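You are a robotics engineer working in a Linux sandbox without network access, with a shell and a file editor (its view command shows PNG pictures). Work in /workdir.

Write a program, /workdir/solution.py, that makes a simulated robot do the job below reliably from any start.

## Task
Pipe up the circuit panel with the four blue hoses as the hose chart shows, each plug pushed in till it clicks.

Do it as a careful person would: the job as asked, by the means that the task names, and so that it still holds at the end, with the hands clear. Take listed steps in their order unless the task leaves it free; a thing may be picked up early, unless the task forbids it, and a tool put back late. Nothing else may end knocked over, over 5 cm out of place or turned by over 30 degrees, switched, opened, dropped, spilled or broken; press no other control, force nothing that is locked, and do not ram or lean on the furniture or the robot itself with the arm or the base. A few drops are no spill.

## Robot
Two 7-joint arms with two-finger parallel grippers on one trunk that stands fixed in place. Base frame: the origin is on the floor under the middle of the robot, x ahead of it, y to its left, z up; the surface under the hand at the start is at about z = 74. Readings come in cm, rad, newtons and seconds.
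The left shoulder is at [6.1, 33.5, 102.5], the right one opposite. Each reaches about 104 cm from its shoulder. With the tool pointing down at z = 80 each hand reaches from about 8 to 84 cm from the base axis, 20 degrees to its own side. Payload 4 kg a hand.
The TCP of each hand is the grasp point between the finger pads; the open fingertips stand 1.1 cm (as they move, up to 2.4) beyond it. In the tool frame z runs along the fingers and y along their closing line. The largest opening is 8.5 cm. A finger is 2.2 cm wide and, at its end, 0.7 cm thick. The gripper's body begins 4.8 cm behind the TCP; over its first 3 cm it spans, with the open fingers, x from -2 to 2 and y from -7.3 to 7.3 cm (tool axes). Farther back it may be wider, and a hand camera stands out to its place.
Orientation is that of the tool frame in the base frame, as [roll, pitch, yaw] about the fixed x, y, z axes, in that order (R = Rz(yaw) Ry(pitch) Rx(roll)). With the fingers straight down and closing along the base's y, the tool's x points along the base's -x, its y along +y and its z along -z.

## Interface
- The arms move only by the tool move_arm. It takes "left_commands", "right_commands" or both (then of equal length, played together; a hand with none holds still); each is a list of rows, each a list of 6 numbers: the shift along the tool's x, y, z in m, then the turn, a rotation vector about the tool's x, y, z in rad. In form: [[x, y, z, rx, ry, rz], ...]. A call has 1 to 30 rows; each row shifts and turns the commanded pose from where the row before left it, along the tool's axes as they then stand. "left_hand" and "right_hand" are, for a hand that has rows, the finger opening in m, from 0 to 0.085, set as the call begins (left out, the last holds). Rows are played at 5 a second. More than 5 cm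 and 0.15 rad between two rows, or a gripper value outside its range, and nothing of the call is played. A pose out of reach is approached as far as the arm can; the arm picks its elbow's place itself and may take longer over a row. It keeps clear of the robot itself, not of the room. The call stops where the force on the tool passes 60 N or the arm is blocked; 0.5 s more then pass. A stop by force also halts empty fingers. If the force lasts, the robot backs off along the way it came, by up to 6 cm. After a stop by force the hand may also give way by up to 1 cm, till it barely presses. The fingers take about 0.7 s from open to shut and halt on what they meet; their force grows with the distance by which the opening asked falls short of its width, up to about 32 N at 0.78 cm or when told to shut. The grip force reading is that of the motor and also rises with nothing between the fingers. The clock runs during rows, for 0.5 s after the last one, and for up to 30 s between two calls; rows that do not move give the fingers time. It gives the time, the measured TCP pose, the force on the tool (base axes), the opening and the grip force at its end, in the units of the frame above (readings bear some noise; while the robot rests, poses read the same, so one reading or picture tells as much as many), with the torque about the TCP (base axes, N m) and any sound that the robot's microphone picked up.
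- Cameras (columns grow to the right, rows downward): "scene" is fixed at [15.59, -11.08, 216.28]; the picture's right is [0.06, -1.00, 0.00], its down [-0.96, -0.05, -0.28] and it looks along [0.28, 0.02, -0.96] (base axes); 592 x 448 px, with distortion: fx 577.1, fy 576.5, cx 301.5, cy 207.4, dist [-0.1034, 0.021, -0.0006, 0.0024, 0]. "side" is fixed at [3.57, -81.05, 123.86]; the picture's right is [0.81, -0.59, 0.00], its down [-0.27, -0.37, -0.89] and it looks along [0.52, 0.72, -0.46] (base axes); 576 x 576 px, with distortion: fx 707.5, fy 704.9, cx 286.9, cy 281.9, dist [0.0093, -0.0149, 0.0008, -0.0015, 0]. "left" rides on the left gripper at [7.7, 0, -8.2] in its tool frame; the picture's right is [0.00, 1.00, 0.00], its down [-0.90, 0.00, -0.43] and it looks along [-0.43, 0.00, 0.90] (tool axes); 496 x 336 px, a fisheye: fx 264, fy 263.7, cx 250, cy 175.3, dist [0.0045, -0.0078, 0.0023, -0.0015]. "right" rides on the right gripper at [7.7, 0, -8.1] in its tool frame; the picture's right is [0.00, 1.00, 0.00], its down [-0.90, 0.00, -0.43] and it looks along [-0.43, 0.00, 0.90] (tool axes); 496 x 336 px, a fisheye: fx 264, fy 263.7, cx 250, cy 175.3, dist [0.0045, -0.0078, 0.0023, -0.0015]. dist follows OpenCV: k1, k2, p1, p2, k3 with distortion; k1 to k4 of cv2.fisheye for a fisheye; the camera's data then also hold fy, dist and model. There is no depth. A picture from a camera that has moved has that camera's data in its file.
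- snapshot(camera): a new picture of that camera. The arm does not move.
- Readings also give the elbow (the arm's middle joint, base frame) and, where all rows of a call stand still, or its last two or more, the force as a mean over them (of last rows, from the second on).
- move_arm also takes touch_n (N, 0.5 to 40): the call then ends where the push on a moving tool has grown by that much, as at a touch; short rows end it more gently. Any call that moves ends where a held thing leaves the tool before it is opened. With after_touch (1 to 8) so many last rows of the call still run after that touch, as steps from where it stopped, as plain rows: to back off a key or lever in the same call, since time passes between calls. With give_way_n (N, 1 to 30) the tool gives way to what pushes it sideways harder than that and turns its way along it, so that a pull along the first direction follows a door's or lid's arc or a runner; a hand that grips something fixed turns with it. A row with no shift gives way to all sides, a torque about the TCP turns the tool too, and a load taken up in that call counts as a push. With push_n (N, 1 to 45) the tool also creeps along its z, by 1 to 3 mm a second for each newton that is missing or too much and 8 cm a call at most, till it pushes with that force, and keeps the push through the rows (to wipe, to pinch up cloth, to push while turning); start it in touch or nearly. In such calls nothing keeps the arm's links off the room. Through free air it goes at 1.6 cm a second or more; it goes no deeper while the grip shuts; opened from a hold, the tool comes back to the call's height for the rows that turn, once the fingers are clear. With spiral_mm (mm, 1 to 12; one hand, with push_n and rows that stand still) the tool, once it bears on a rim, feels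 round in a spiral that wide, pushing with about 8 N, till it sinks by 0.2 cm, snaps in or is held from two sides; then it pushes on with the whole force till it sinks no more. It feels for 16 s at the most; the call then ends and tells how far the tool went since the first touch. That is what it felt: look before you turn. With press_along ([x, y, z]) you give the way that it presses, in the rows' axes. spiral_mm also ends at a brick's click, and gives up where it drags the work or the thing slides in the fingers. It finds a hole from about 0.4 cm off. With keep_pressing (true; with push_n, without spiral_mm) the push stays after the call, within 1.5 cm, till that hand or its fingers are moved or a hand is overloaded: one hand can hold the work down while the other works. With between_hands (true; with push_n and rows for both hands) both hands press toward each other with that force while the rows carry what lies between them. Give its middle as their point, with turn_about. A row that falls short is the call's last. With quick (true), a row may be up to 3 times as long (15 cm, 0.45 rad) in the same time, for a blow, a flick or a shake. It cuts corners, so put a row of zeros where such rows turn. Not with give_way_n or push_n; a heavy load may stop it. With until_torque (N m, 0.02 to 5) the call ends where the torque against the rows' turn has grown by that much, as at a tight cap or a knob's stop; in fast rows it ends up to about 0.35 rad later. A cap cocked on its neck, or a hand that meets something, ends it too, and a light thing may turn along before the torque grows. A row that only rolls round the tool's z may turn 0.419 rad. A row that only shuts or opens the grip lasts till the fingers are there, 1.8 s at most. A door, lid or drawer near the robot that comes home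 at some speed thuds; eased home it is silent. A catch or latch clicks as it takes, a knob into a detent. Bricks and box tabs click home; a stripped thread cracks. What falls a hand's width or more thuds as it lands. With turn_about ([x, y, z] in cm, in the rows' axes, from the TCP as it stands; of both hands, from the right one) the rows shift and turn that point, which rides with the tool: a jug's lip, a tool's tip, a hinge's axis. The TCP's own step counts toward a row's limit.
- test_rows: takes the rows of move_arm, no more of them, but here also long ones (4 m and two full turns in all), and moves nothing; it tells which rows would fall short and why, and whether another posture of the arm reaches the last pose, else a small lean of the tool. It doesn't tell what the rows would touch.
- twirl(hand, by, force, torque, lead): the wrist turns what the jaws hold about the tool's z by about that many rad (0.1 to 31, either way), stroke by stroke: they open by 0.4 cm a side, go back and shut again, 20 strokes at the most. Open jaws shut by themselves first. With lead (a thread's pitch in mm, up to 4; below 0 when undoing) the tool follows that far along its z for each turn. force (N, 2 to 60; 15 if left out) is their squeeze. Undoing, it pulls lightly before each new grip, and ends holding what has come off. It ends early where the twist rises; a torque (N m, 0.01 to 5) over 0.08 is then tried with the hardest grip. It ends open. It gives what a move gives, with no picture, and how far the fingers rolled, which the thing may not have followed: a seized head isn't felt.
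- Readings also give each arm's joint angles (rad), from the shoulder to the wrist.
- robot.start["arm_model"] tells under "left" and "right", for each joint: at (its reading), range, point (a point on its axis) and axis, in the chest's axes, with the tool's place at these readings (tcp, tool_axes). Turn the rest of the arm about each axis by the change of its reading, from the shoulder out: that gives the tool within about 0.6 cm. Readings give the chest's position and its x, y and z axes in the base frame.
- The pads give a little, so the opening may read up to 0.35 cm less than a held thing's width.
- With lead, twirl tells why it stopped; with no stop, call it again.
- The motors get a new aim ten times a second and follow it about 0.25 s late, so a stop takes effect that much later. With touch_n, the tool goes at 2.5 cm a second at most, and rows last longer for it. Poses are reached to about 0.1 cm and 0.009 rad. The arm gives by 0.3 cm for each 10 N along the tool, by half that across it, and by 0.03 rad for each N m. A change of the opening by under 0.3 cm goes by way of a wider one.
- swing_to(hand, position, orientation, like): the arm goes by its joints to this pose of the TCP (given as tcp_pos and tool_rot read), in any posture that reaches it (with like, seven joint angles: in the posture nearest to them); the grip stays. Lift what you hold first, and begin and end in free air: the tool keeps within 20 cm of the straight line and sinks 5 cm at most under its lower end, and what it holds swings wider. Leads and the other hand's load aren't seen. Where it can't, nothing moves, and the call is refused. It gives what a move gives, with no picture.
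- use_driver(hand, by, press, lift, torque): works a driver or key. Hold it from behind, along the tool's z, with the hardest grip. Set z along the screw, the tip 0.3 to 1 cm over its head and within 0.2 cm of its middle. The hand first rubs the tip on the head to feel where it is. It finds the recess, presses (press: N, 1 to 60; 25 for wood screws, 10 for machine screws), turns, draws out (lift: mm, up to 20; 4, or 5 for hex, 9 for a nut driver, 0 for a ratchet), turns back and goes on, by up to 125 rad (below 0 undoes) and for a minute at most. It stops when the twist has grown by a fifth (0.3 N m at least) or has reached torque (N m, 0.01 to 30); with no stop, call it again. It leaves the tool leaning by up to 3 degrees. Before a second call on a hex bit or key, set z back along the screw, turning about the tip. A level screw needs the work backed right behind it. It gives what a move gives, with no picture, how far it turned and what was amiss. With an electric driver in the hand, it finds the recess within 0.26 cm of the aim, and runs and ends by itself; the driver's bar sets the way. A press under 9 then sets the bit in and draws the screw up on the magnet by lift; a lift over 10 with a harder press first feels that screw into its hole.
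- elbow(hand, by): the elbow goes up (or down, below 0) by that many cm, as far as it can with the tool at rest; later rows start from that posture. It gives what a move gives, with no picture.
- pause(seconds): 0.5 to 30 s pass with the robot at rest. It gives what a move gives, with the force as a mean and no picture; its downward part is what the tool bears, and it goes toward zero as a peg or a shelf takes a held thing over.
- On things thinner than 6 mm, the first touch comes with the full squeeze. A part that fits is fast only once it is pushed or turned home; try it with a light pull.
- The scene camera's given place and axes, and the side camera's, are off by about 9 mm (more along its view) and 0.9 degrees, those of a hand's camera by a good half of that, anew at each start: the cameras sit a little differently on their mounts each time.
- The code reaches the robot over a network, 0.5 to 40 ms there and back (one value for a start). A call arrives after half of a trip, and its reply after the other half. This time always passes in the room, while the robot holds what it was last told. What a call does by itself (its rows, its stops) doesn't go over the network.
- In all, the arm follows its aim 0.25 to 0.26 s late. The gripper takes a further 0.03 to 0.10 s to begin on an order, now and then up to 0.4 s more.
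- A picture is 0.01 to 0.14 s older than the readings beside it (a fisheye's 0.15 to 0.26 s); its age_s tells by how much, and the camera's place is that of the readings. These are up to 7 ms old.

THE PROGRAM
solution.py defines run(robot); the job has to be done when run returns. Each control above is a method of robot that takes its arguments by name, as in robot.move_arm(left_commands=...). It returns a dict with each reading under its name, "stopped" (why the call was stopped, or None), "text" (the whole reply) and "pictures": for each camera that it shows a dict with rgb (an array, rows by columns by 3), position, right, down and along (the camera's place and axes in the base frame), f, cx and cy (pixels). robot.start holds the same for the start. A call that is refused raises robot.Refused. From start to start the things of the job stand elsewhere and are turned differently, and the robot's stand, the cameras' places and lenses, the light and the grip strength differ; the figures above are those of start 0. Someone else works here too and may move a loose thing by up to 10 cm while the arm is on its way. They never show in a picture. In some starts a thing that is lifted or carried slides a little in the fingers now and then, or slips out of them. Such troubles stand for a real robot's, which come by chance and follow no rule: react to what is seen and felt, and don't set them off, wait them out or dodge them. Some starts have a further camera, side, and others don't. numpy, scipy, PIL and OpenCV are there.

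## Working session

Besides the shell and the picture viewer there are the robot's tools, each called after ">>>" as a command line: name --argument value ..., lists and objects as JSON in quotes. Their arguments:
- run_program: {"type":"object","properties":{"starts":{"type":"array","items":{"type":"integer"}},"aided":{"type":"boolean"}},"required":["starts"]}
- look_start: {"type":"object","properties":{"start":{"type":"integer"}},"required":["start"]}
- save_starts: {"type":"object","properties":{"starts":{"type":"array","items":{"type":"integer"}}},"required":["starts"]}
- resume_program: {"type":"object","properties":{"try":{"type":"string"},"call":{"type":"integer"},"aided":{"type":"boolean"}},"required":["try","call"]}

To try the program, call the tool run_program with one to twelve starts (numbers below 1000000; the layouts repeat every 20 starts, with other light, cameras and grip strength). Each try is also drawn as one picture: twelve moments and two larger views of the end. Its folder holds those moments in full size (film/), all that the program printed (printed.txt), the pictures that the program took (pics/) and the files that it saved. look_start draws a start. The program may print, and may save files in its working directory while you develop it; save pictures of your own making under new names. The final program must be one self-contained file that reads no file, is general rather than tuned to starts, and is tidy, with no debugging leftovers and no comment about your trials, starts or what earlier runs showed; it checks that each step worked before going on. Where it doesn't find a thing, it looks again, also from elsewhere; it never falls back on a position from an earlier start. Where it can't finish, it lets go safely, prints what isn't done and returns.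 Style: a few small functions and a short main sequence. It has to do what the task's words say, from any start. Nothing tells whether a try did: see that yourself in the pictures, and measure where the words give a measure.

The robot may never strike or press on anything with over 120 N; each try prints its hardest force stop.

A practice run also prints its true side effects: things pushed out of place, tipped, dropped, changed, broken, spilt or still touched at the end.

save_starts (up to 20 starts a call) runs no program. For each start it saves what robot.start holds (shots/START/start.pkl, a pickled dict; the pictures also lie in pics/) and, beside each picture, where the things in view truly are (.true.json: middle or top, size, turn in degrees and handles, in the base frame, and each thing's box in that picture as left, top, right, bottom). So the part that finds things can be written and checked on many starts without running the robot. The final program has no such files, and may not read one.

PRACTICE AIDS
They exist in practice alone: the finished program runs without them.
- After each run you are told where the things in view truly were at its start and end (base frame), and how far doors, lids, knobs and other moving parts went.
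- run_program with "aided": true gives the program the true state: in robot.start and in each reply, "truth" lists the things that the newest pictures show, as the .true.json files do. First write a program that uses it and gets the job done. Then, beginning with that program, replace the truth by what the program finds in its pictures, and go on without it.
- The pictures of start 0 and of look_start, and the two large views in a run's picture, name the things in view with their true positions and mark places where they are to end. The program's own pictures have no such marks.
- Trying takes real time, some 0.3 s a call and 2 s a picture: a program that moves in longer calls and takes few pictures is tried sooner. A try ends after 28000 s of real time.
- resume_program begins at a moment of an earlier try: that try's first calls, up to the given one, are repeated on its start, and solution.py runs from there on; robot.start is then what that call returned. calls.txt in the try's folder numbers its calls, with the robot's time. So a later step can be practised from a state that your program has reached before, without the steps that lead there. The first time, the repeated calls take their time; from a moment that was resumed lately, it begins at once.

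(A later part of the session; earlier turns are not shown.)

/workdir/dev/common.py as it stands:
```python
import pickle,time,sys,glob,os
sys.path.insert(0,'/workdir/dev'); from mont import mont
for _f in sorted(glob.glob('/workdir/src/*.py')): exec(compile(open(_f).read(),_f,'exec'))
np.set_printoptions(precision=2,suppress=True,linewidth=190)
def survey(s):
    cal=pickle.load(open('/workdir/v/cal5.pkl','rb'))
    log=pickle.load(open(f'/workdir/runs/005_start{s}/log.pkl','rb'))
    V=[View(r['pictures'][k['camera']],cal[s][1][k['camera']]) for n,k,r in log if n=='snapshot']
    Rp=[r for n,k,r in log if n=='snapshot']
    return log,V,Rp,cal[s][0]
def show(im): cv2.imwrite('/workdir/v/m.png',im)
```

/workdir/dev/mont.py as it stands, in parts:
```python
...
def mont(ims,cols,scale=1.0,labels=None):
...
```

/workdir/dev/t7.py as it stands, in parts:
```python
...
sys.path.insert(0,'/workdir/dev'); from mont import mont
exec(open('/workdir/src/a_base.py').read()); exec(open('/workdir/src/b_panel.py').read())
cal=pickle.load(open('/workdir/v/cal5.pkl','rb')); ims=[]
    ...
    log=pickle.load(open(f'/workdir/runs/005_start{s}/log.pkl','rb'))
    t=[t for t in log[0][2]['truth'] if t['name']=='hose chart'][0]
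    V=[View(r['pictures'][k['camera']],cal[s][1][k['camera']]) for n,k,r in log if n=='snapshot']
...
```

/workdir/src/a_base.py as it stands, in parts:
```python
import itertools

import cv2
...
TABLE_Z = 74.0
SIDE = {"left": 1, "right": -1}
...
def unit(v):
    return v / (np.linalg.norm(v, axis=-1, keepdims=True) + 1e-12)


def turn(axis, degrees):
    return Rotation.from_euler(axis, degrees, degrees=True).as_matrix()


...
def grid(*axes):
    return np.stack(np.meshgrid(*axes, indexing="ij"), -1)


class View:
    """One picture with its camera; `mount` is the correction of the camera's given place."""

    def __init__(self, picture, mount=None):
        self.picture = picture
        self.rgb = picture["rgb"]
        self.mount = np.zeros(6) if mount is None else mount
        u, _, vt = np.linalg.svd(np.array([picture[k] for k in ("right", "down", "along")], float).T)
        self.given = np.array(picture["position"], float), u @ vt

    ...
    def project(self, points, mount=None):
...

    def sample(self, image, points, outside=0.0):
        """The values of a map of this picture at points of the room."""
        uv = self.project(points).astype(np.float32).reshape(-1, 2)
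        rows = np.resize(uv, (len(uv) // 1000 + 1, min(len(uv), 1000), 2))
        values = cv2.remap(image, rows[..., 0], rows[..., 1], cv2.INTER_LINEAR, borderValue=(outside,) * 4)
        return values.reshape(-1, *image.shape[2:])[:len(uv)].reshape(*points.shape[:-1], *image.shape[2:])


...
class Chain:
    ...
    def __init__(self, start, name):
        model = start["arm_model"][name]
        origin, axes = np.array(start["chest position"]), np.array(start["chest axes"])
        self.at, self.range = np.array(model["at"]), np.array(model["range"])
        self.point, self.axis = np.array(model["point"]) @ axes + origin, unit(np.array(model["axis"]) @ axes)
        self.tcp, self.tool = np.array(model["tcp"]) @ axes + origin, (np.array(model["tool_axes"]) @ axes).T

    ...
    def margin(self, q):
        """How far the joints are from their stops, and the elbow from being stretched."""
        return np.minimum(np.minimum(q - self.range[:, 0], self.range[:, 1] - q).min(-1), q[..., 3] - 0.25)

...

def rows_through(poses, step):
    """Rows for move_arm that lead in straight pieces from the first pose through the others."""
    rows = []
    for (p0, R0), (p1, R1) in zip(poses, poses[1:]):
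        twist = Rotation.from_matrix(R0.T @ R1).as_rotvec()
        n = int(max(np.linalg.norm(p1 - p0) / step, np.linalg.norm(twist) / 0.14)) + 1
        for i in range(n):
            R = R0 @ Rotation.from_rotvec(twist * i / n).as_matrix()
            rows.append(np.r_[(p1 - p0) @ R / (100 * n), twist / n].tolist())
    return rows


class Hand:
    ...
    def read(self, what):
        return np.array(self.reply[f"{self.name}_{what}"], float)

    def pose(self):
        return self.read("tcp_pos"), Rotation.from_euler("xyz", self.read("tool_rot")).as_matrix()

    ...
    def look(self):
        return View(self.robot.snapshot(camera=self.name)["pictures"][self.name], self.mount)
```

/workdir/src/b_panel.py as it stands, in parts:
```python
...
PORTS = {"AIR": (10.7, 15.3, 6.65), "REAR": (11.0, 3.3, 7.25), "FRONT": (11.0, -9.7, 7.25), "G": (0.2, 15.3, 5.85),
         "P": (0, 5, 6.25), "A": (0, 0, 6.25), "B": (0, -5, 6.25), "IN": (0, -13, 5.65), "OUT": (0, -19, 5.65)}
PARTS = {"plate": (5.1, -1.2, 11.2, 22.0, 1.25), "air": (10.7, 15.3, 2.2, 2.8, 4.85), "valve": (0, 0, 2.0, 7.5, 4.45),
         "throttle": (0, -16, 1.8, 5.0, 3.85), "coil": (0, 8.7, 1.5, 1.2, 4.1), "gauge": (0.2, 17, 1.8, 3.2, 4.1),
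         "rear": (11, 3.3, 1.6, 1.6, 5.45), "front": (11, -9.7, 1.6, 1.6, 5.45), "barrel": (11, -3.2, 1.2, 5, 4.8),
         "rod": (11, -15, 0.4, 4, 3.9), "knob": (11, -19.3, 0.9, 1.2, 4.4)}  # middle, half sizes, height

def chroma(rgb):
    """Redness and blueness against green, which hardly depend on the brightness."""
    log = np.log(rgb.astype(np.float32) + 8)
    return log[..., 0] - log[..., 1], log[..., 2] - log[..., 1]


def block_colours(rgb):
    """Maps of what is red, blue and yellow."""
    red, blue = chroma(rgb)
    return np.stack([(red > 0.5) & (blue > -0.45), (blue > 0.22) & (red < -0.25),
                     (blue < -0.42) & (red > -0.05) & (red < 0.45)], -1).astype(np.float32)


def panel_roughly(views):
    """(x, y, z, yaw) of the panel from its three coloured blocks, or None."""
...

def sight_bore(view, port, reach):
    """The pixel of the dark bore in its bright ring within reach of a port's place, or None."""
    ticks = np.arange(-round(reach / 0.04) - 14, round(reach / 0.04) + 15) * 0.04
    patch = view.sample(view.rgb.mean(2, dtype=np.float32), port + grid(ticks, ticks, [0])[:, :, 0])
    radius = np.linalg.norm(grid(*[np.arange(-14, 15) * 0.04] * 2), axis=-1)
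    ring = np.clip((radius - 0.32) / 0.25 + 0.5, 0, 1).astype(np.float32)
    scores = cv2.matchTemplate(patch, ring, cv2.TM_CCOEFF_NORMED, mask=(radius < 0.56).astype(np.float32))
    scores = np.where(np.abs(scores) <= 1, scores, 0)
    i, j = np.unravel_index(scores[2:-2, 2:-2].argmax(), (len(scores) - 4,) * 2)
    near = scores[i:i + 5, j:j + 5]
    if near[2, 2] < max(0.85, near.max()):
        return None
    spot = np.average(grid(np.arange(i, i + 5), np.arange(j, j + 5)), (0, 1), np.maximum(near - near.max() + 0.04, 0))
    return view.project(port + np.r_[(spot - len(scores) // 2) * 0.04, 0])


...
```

View /workdir/v/m.png

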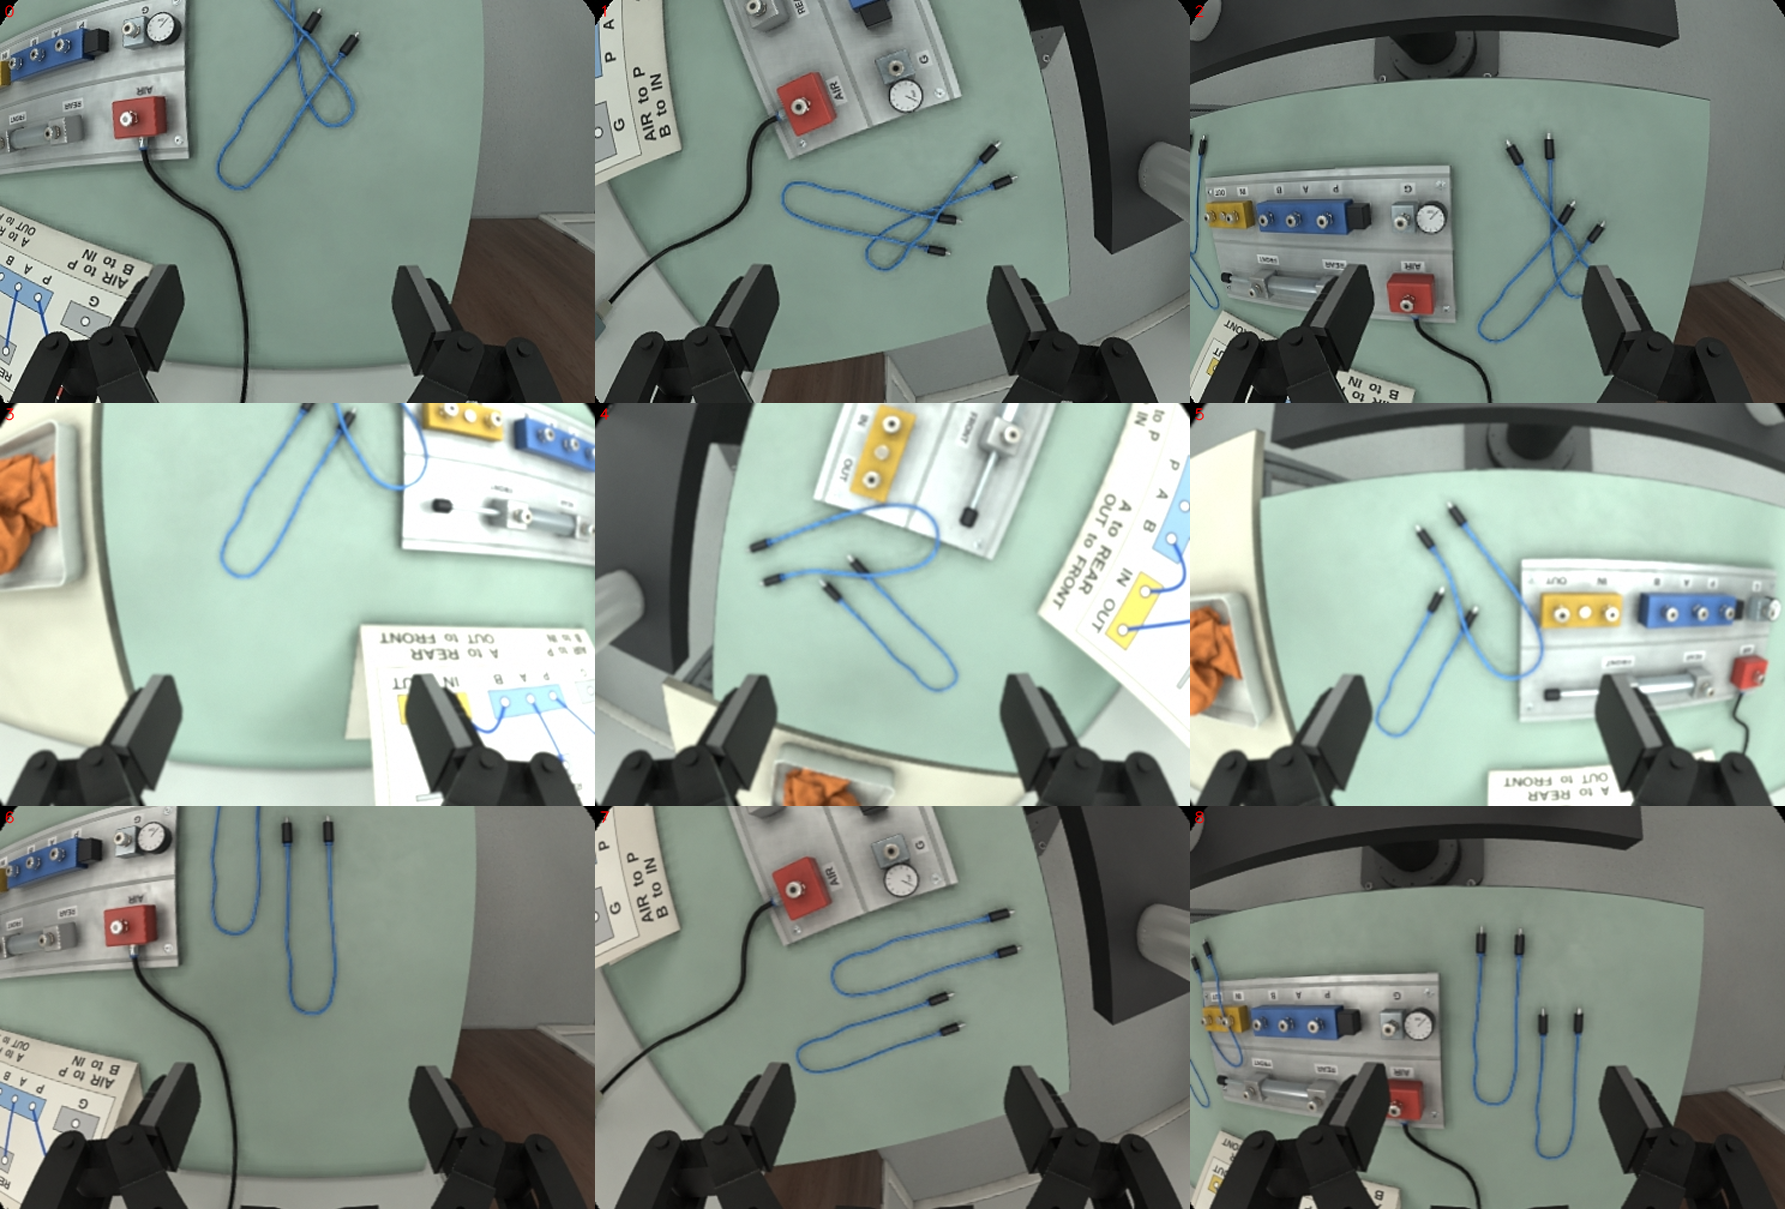

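```bash
cd /workdir && cat > /tmp/a.py <<'EOF'
exec(open('/workdir/dev/common.py').read())
ims=[]
for s in (10,15):
    log,V,Rp,panel=survey(s)
    t=[t for t in log[0][2]['truth'] if t['name']=='hose chart'][0]
    L=28
    R=turn('z',t['yaw']+90); foot=np.r_[t['centre'][:2],74]+R@[-9.65,0,0]
    up=R@[np.sin(np.radians(L)),0,np.cos(np.radians(L))]; right=R@[0,-1,0]
    res=0.05; g=grid(np.arange(32,-2,-res),np.arange(-23,23,res))
    v=V[6 if s==10 else 13]
    im=v.sample(v.rgb,foot+g[...,:1]*up+g[...,1:]*right)[:,:,::-1].copy()
    for x in range(-2,33,2):
        r=int((32-x)/res); cv2.line(im,(0,r),(im.shape[1],r),(0,0,255) if x%10==0 else (0,200,255),1); cv2.putText(im,str(x),(0,r),0,0.45,(0,0,255),1)
    for y in range(-22,23,2):
        c=int((y+23)/res); cv2.line(im,(c,0),(c,im.shape[0]),(0,0,255) if y%10==0 else (0,200,255),1); cv2.putText(im,str(y),(c,12),0,0.45,(0,0,255),1)
    ims.append(im)
show(np.hstack(ims))
EOF
python /tmp/a.py
```

```text
(no output)
```

View /workdir/v/m.png

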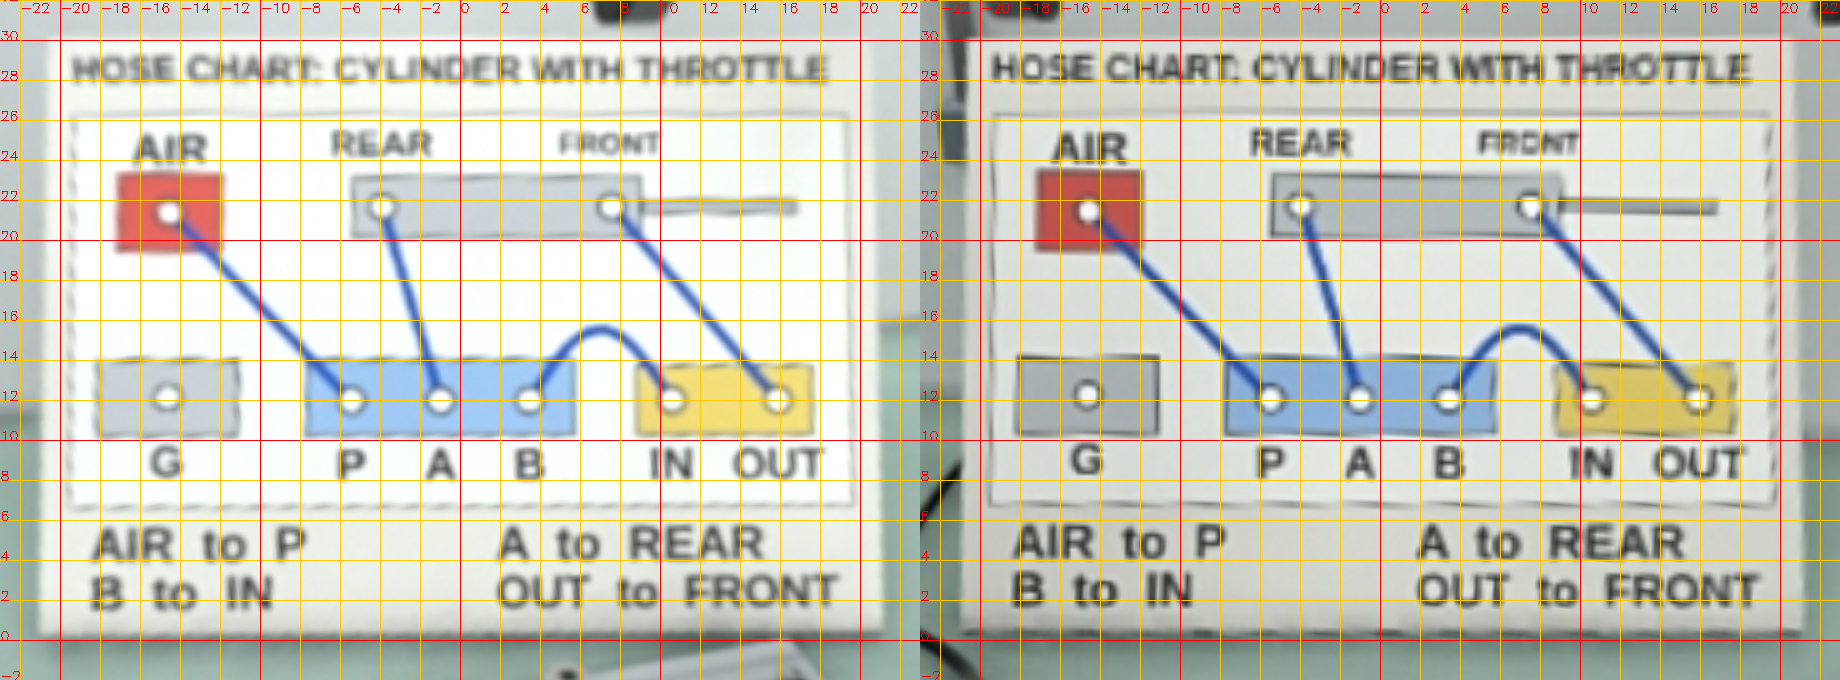

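```bash
cd /workdir && cat > src/c_chart.py <<'EOF'


# ---------------------------------------------------------------- the chart
# It leans back on its stand and shows the panel a little smaller. Its place is (x, y, yaw) of its lower edge.

CHART_LEAN, CHART_SCALE, CHART_ORIGIN = np.radians(29), 0.885, np.array([12.0, 1.0])


def on_chart(chart, points):
    """Where the chart (or each of many charts) shows these points of the panel."""
    up, left = np.moveaxis(points * CHART_SCALE + CHART_ORIGIN, -1, 0)
    x, y, yaw = (c.reshape(c.shape + (1,) * up.ndim) for c in np.moveaxis(chart, -1, 0))
    back, cos, sin = up * np.sin(CHART_LEAN), np.cos(np.radians(yaw)), np.sin(np.radians(yaw))
    return np.stack(np.broadcast_arrays(x + back * cos - left * sin, y + back * sin + left * cos,
                                        TABLE_Z + up * np.cos(CHART_LEAN)), -1)


def find_chart(view, panel):
    """The chart's place from the three coloured blocks drawn on it, or None."""
    red, blue = chroma(cv2.GaussianBlur(view.rgb, (0, 0), 0.8))
    square = np.array([(1, 0.6), (1, -0.6), (-1, 0.6), (-1, -0.6), (0.6, 1), (-0.6, 1), (0.6, -1), (-0.6, -1)])
    charts = grid(panel[0] + np.arange(13, 50, 1.5), np.arange(-45, 45, 1.5), np.arange(-40, 41, 5)).reshape(-1, 3)
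    for gap, step in ((1.1, 0.4), (0.6, 0.1), (0.4, 0)):
        score = 1
        for part, colour in (("air", red), ("valve", blue - red), ("throttle", -blue)):
            middle, half = np.reshape(PARTS[part][:4], (2, 2))
            inside, outside = (view.sample(colour, on_chart(charts, middle + square * (half + d))) for d in (-gap, gap))
            score = score * np.maximum(np.sort(inside - outside)[:, :7].mean(1), 0)
        chart = charts[score.argmax()]
        charts = chart + grid(*[np.arange(-5, 6) * step] * 3).reshape(-1, 3) * [1, 1, 3]
    return chart if score.max() > 0.02 else None


def read_chart(view, chart):
    """The four pairs of ports that the chart joins by straight or bowed blue lines, or None."""
    red, blue = chroma(view.rgb)
    lines = cv2.dilate(cv2.morphologyEx(blue - red, cv2.MORPH_TOPHAT, np.ones((9, 9))), np.ones((3, 3)))
    t, bows = np.linspace(0, 1, 40)[:, None], np.arange(-8, 8.1, 0.25)[:, None, None]
    joined = []
    for pair in itertools.combinations(PORTS, 2):
        a, b = (np.array(PORTS[name][:2], float) for name in pair)
        paths = a + t * (b - a) + 4 * t * (1 - t) * bows * unit(b - a)[::-1] * [1, -1]
        between = np.minimum(t, 1 - t)[:, 0] * np.linalg.norm(b - a) > 1.1
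        if np.percentile(view.sample(lines, on_chart(chart, paths[:, between])), 6, axis=1).max() > 0.25:
            joined.append(pair)
    return joined if len(joined) == 4 and len(set(sum(joined, ()))) == 8 else None
EOF
cat > dev/t8.py <<'EOF'
exec(open('/workdir/dev/common.py').read())
import json
def scores(view,chart):
    red, blue = chroma(view.rgb)
    lines = cv2.dilate(cv2.morphologyEx(blue - red, cv2.MORPH_TOPHAT, np.ones((9, 9))), np.ones((3, 3)))
    t, bows = np.linspace(0, 1, 40)[:, None], np.arange(-8, 8.1, 0.25)[:, None, None]
    o=[]
    for pair in itertools.combinations(PORTS, 2):
        a, b = (np.array(PORTS[name][:2], float) for name in pair)
        paths = a + t * (b - a) + 4 * t * (1 - t) * bows * unit(b - a)[::-1] * [1, -1]
        between = np.minimum(t, 1 - t)[:, 0] * np.linalg.norm(b - a) > 1.1
        o.append((round(float(np.percentile(view.sample(lines, on_chart(chart, paths[:, between])), 6, axis=1).max()),2),'-'.join(pair)))
    return sorted(o)[::-1][:6]
def test(tag,v,panel,t):
    t0=time.time(); c=find_chart(v,panel); dt=time.time()-t0
    tr=np.r_[np.array(t['centre'][:2])+(turn('z',t['yaw']+90)@[-9.65,0,0])[:2],t['yaw']+90]
    print(tag,tr,None if c is None else (c-tr,read_chart(v,c) is not None,scores(v,c)),round(dt,1))
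for s in range(20):
    st=pickle.load(open(f'shots/{s}/start.pkl','rb'))
    panel=panel_roughly([View(st['pictures'][c]) for c in ('scene','left','right')])
    T=json.load(open(glob.glob(f'shots/{s}/pics/*scene.true.json')[0]))
    T=T if isinstance(T,list) else T['things']
    t=[t for t in T if t['name']=='hose chart'][0]
    test(s,View(st['pictures']['scene']),panel,t)
for s in (1,9,10,15,16):
    log,V,Rp,panel=survey(s); t=[t for t in log[0][2]['truth'] if t['name']=='hose chart'][0]
    for i in (6,13): test((s,i),V[i],panel,t)
EOF
python dev/t8.py
```

```text
0 [ 74.27 -12.11   9.  ] (array([ 0.03, -0.89,  0.4 ]), True, [(1.06, 'REAR-A'), (1.0, 'FRONT-OUT'), (0.96, 'B-IN'), (0.83, 'AIR-P'), (0.05, 'REAR-P'), (0.05, 'REAR-B')]) 0.1
1 [ 68.12 -14.14 -16.  ] (array([-1.02, -0.66,  0.4 ]), True, [(0.88, 'REAR-A'), (0.73, 'FRONT-OUT'), (0.68, 'AIR-P'), (0.43, 'B-IN'), (0.16, 'REAR-B'), (0.15, 'P-B')]) 0.1
2 [ 63.36   0.61 -12.  ] (array([ 1.14,  0.79, -1.5 ]), True, [(0.6, 'FRONT-OUT'), (0.5, 'REAR-A'), (0.49, 'AIR-P'), (0.46, 'B-IN'), (0.06, 'REAR-B'), (0.06, 'P-B')]) 0.1
3 [66.34 -2.96 -8.  ] (array([-0.14, -0.44, -1.1 ]), False, [(0.52, 'REAR-A'), (0.37, 'B-IN'), (0.34, 'A-B'), (0.31, 'FRONT-OUT'), (0.3, 'P-B'), (0.29, 'P-A')]) 0.1
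4 [65.76 -0.26 -2.  ] (array([-1.16,  0.46, -0.1 ]), True, [(0.87, 'REAR-A'), (0.85, 'FRONT-OUT'), (0.79, 'AIR-P'), (0.75, 'B-IN'), (0.03, 'REAR-P'), (0.03, 'P-B')]) 0.1
5 [62.42 -6.78 18.  ] (array([ 1.58, -0.32, -0.7 ]), True, [(0.93, 'FRONT-OUT'), (0.84, 'REAR-A'), (0.83, 'B-IN'), (0.82, 'AIR-P'), (0.02, 'REAR-B'), (0.02, 'IN-OUT')]) 0.1
6 [59.04 -7.34  8.  ] None 0.1
7 [62.72 -8.28  7.  ] None 0.1
8 [ 57.63   1.34 -11.  ] None 0.1
9 [69.06  6.54 -2.  ] (array([-0.36, -0.74,  0.5 ]), True, [(0.9, 'FRONT-OUT'), (0.86, 'REAR-A'), (0.8, 'AIR-P'), (0.77, 'B-IN'), (0.1, 'IN-OUT'), (0.04, 'P-OUT')]) 0.1
10 [ 58.54   0.03 -14.  ] None 0.1
11 [ 58.8  -11.42 -10.  ] (array([ 1.1 ,  0.02, -0.2 ]), True, [(1.0, 'REAR-A'), (0.99, 'FRONT-OUT'), (0.93, 'B-IN'), (0.92, 'AIR-P'), (0.02, 'REAR-FRONT'), (0.02, 'P-A')]) 0.1Traceback (most recent call last):
  File "/workdir/dev/t8.py", line 23, in <module>
    t=[t for t in T if t['name']=='hose chart'][0]
      ~~~~~~~~~~~~~~~~~~~~~~~~~~~~~~~~~~~~~~~~~^^^
IndexError: list index out of range
```

```bash
cd /workdir && sed -i "s/    t=\[t for t in T if t\['name'\]=='hose chart'\]\[0\]/    t=([t for t in T if t['name']=='hose chart']+[dict(centre=[0,0,0],yaw=0)])[0]/" dev/t8.py && python dev/t8.py | tail -18
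```

```text
12 [-0.   -9.65 90.  ] None 0.1
13 [ 61.98   7.1  -15.  ] (array([-0.18,  0.7 ,  0.6 ]), True, [(0.6, 'REAR-A'), (0.5, 'B-IN'), (0.49, 'FRONT-OUT'), (0.49, 'AIR-P'), (0.08, 'P-B'), (0.08, 'P-A')]) 0.1
14 [63.1  -8.51  6.  ] (array([0.7 , 0.91, 0.5 ]), True, [(0.91, 'REAR-A'), (0.87, 'FRONT-OUT'), (0.77, 'B-IN'), (0.76, 'AIR-P'), (0.11, 'IN-OUT'), (0.05, 'REAR-P')]) 0.1
15 [68.52 -3.68  7.  ] (array([-1.52, -2.82, -0.5 ]), True, [(0.56, 'REAR-A'), (0.52, 'FRONT-OUT'), (0.5, 'B-IN'), (0.48, 'AIR-P'), (0.16, 'P-B'), (0.16, 'A-B')]) 0.1
16 [ 69.92 -10.62  -7.  ] (array([-1.02,  1.82, -0.1 ]), True, [(0.58, 'FRONT-OUT'), (0.53, 'B-IN'), (0.51, 'REAR-A'), (0.48, 'AIR-P'), (0.06, 'P-A'), (0.06, 'AIR-A')]) 0.1
17 [64.35 -6.03 -1.  ] (array([2.05, 0.53, 1.  ]), True, [(0.67, 'REAR-A'), (0.66, 'FRONT-OUT'), (0.59, 'AIR-P'), (0.53, 'B-IN'), (0.05, 'REAR-B'), (0.05, 'P-B')]) 0.1
18 [ 59.03   1.84 -11.  ] (array([0.47, 1.96, 1.  ]), True, [(0.74, 'FRONT-OUT'), (0.68, 'REAR-A'), (0.66, 'B-IN'), (0.62, 'AIR-P'), (0.03, 'REAR-P'), (0.02, 'REAR-B')]) 0.1
19 [ 60.3    3.48 -10.  ] (array([ 0.2 , -0.48, -0.3 ]), True, [(0.74, 'REAR-A'), (0.66, 'FRONT-OUT'), (0.64, 'AIR-P'), (0.55, 'B-IN'), (0.08, 'P-B'), (0.08, 'AIR-A')]) 0.1
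(1, 6) [ 68.12 -14.14 -16.  ] (array([-0.02, -0.16,  0.8 ]), True, [(1.17, 'FRONT-OUT'), (1.12, 'B-IN'), (1.06, 'AIR-P'), (1.03, 'REAR-A'), (0.05, 'IN-OUT'), (0.01, 'REAR-P')]) 0.1
(1, 13) [ 68.12 -14.14 -16.  ] (array([ 0.08, -0.26,  0.8 ]), True, [(1.13, 'FRONT-OUT'), (1.08, 'B-IN'), (1.06, 'AIR-P'), (1.0, 'REAR-A'), (0.08, 'IN-OUT'), (0.03, 'P-A')]) 0.1
(9, 6) [69.06  6.54 -2.  ] (array([ 0.08, -0.04,  0.3 ]), True, [(0.86, 'REAR-A'), (0.84, 'AIR-P'), (0.83, 'B-IN'), (0.78, 'FRONT-OUT'), (0.02, 'REAR-B'), (0.02, 'IN-OUT')]) 0.1
(9, 13) [69.06  6.54 -2.  ] (array([ 0.18, -0.04,  0.  ]), True, [(0.44, 'REAR-A'), (0.43, 'AIR-P'), (0.4, 'B-IN'), (0.38, 'FRONT-OUT'), (0.02, 'P-A'), (0.01, 'REAR-P')]) 0.1
(10, 6) [ 58.54   0.03 -14.  ] (array([-0.01, -0.13,  0.8 ]), True, [(0.77, 'REAR-A'), (0.77, 'B-IN'), (0.75, 'FRONT-OUT'), (0.73, 'AIR-P'), (0.01, 'REAR-P'), (0.01, 'REAR-OUT')]) 0.1
(10, 13) [ 58.54   0.03 -14.  ] (array([ 0.19, -0.23,  0.8 ]), True, [(0.56, 'REAR-A'), (0.56, 'B-IN'), (0.55, 'AIR-P'), (0.52, 'FRONT-OUT'), (0.02, 'AIR-A'), (0.01, 'REAR-P')]) 0.1
(15, 6) [68.52 -3.68  7.  ] (array([ 0.22, -0.12,  0.4 ]), True, [(0.65, 'REAR-A'), (0.62, 'AIR-P'), (0.58, 'B-IN'), (0.53, 'FRONT-OUT'), (0.02, 'REAR-B'), (0.02, 'IN-OUT')]) 0.1
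(15, 13) [68.52 -3.68  7.  ] (array([ 0.22, -0.12,  0.4 ]), True, [(0.95, 'REAR-A'), (0.9, 'AIR-P'), (0.86, 'FRONT-OUT'), (0.86, 'B-IN'), (0.03, 'IN-OUT'), (0.02, 'AIR-A')]) 0.1
(16, 6) [ 69.92 -10.62  -7.  ] (array([ 0.01, -0.08,  0.  ]), True, [(0.73, 'B-IN'), (0.73, 'AIR-P'), (0.68, 'REAR-A'), (0.65, 'FRONT-OUT'), (0.02, 'REAR-FRONT'), (0.02, 'IN-OUT')]) 0.1
(16, 13) [ 69.92 -10.62  -7.  ] (array([ 0.11, -0.08,  0.  ]), True, [(0.69, 'REAR-A'), (0.67, 'AIR-P'), (0.66, 'B-IN'), (0.6, 'FRONT-OUT'), (0.02, 'REAR-P'), (0.02, 'P-B')]) 0.1
```

```bash
cd /workdir && python - <<'EOF'
import re
s=open('src/c_chart.py').read()
a=s.index('    joined = []'); 
s=s[:a]+'''    strength = {}
    for pair in itertools.combinations(PORTS, 2):
        a, b = (np.array(PORTS[name][:2], float) for name in pair)
        paths = a + t * (b - a) + 4 * t * (1 - t) * bows * unit(b - a)[::-1] * [1, -1]
        between = np.minimum(t, 1 - t)[:, 0] * np.linalg.norm(b - a) > 1.1
        strength[pair] = np.percentile(view.sample(lines, on_chart(chart, paths[:, between])), 6, axis=1).max()
    best = sorted(strength, key=strength.get, reverse=True)
    distinct = strength[best[3]] > max(0.15, 2.5 * strength[best[4]])
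    return best[:4] if distinct and len(set(sum(best[:4], ()))) == 8 else None
'''
open('src/c_chart.py','w').write(s)

s=open('src/a_base.py').read()
s=s.replace('''    def __init__(self, picture, mount=None):
        self.picture = picture
        self.rgb = picture["rgb"]
''','''    def __init__(self, picture, mount=None):
        self.picture = picture
        self.rgb = picture["rgb"]
        self.clear = np.ones(self.rgb.shape[:2], np.float32)
''')
s=s.replace('''    def sample(self, image, points, outside=0.0):''','''    def mask(self, points):
        """Marks the part of the picture that a convex body with these points hides."""
        cv2.fillConvexPoly(self.clear, cv2.convexHull(np.rint(self.project(points)).astype(np.int32)), 0)

    @functools.cached_property
    def maps(self):
        """For each pixel: how black it is, how much it looks like a hose, and whether the view is clear."""
        value = self.rgb.max(2).astype(np.float32)
        around = cv2.morphologyEx(cv2.GaussianBlur(value, (0, 0), 1.5), cv2.MORPH_CLOSE, np.ones((41, 41)))
        black = np.clip((0.85 - value / np.maximum(around, 0.7 * np.median(value))) / 0.5, 0, 1) * (around > 60)
        red, blue = chroma(cv2.GaussianBlur(self.rgb, (0, 0), 0.7), 25)
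        hose = cv2.morphologyEx(blue - red, cv2.MORPH_TOPHAT, np.ones((13, 13))) * np.clip((blue - red) / 0.2, 0, 1)
        hose = np.clip(hose / max(0.3, np.percentile(hose, 99.7)), 0, 1)
        return np.dstack([black * self.clear, hose * self.clear, self.clear]).astype(np.float32)

    def sample(self, image, points, outside=0.0):''')
s=s.replace('import itertools\n','import functools\nimport itertools\n')
s=s.replace('''class View:''','''def chroma(rgb, floor=8):
    """Redness and blueness against green, which hardly depend on the brightness."""
    log = np.log(rgb.astype(np.float32) + floor)
    return log[..., 0] - log[..., 1], log[..., 2] - log[..., 1]


class View:''')
s=s.replace('''def rows_through(''','''def finger_boxes(width):
    """Boxes (low corner, high corner) in tool axes that hold the two fingers at an opening."""
    h = width / 2
    dz = np.sqrt(5.75 ** 2 - (h - 0.55) ** 2) - 5.72
    one = np.array([[(-1.1, h, dz - 1.35), (1.1, h + 0.8, dz + 2.38)], [(-1.35, h + 0.5, dz - 1.4), (1.35, h + 1.5, dz + 0.7)],
                    [(-1.95, h, dz - 3.4), (1.95, h + 3.2, dz - 1.3)], [(-1.95, 0, -5), (1.95, min(h + 4.6, 7.3), dz - 3.4)]])
    return np.concatenate([one, np.sort(one * [1, -1, 1], 1)])


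def box_points(box, spacing):
    """Points on the faces of a box."""
    points = grid(*[np.linspace(low, high, int((high - low) / spacing) + 2) for low, high in zip(*box)]).reshape(-1, 3)
    return points[((points == box[0]) | (points == box[1])).any(1)]


def rows_through(''')
s=s.replace('''        return View(self.robot.snapshot(camera=self.name)["pictures"][self.name], self.mount)
''','''        view = View(self.robot.snapshot(camera=self.name)["pictures"][self.name], self.mount)
        p, R = self.pose()
        for box in finger_boxes(float(self.read("width"))):
            view.mask(p + box_points(box, 1.0) @ R.T)
        return view
''')
open('src/a_base.py','w').write(s)
s=open('src/b_panel.py').read()
a=s.index('def chroma'); b=s.index('def block_colours')
s=s[:a]+s[b:]
s=s.replace('''def sight_bore(''','''def ground(panel, points, margin=0.0):
    """The height of the table or the panel under points, with the panel's parts widened by a margin."""
    local = (points - panel[:3]) @ turn("z", panel[3])
    height = np.zeros(points.shape[:-1])
    for x, y, half_x, half_y, top in [*PARTS.values(), *[(x, y, 0.75, 0.75, z) for x, y, z in PORTS.values()]]:
        inside = (np.abs(local[..., 0] - x) < half_x + margin) & (np.abs(local[..., 1] - y) < half_y + margin)
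        height = np.maximum(height, inside * top)
    return panel[2] + height


def sight_bore(''')
open('src/b_panel.py','w').write(s)

s=open('dev/common.py').read()
a=s.index('def survey'); b=s.index('def show')
s=s[:a]+'''def views_of(log,mounts):
    V=[];last=log[0][2]; Rp=[]
    for n,k,r in log:
        if 'left_tcp_pos' in r: last=r
        if n=='snapshot':
            c=k['camera']; v=View(r['pictures'][c],mounts.get(c))
            if c in SIDE:
                p,R=np.array(last[c+'_tcp_pos']),Rotation.from_euler('xyz',last[c+'_tool_rot']).as_matrix()
                for box in finger_boxes(last[c+'_width']): v.mask(p+box_points(box,1.0)@R.T)
            v.cam=c; v.reply=last; v.truth=r.get('truth'); V.append(v); Rp.append(r)
    return V,Rp
def survey(s):
    cal=pickle.load(open('/workdir/v/cal5.pkl','rb'))
    log=pickle.load(open(f'/workdir/runs/005_start{s}/log.pkl','rb'))
    V,Rp=views_of(log,cal[s][1])
    return log,V,Rp,cal[s][0]
'''+s[b:]
open('dev/common.py','w').write(s)
EOF
cat > /tmp/a.py <<'EOF'
exec(open('/workdir/dev/common.py').read())
ims=[]
for s,idx in ((1,(7,8,2)),(9,(14,15,9)),(16,(14,15,9))):
    log,V,Rp,panel=survey(s)
    for i in idx:
        m=V[i].maps
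        ims.append((np.dstack([m[...,1],m[...,1]*0.7+0.2*(1-m[...,2]),m[...,0]])*255).astype(np.uint8))
show(mont(ims,3,1.2))
EOF
python /tmp/a.py
```

```text
(no output)
```

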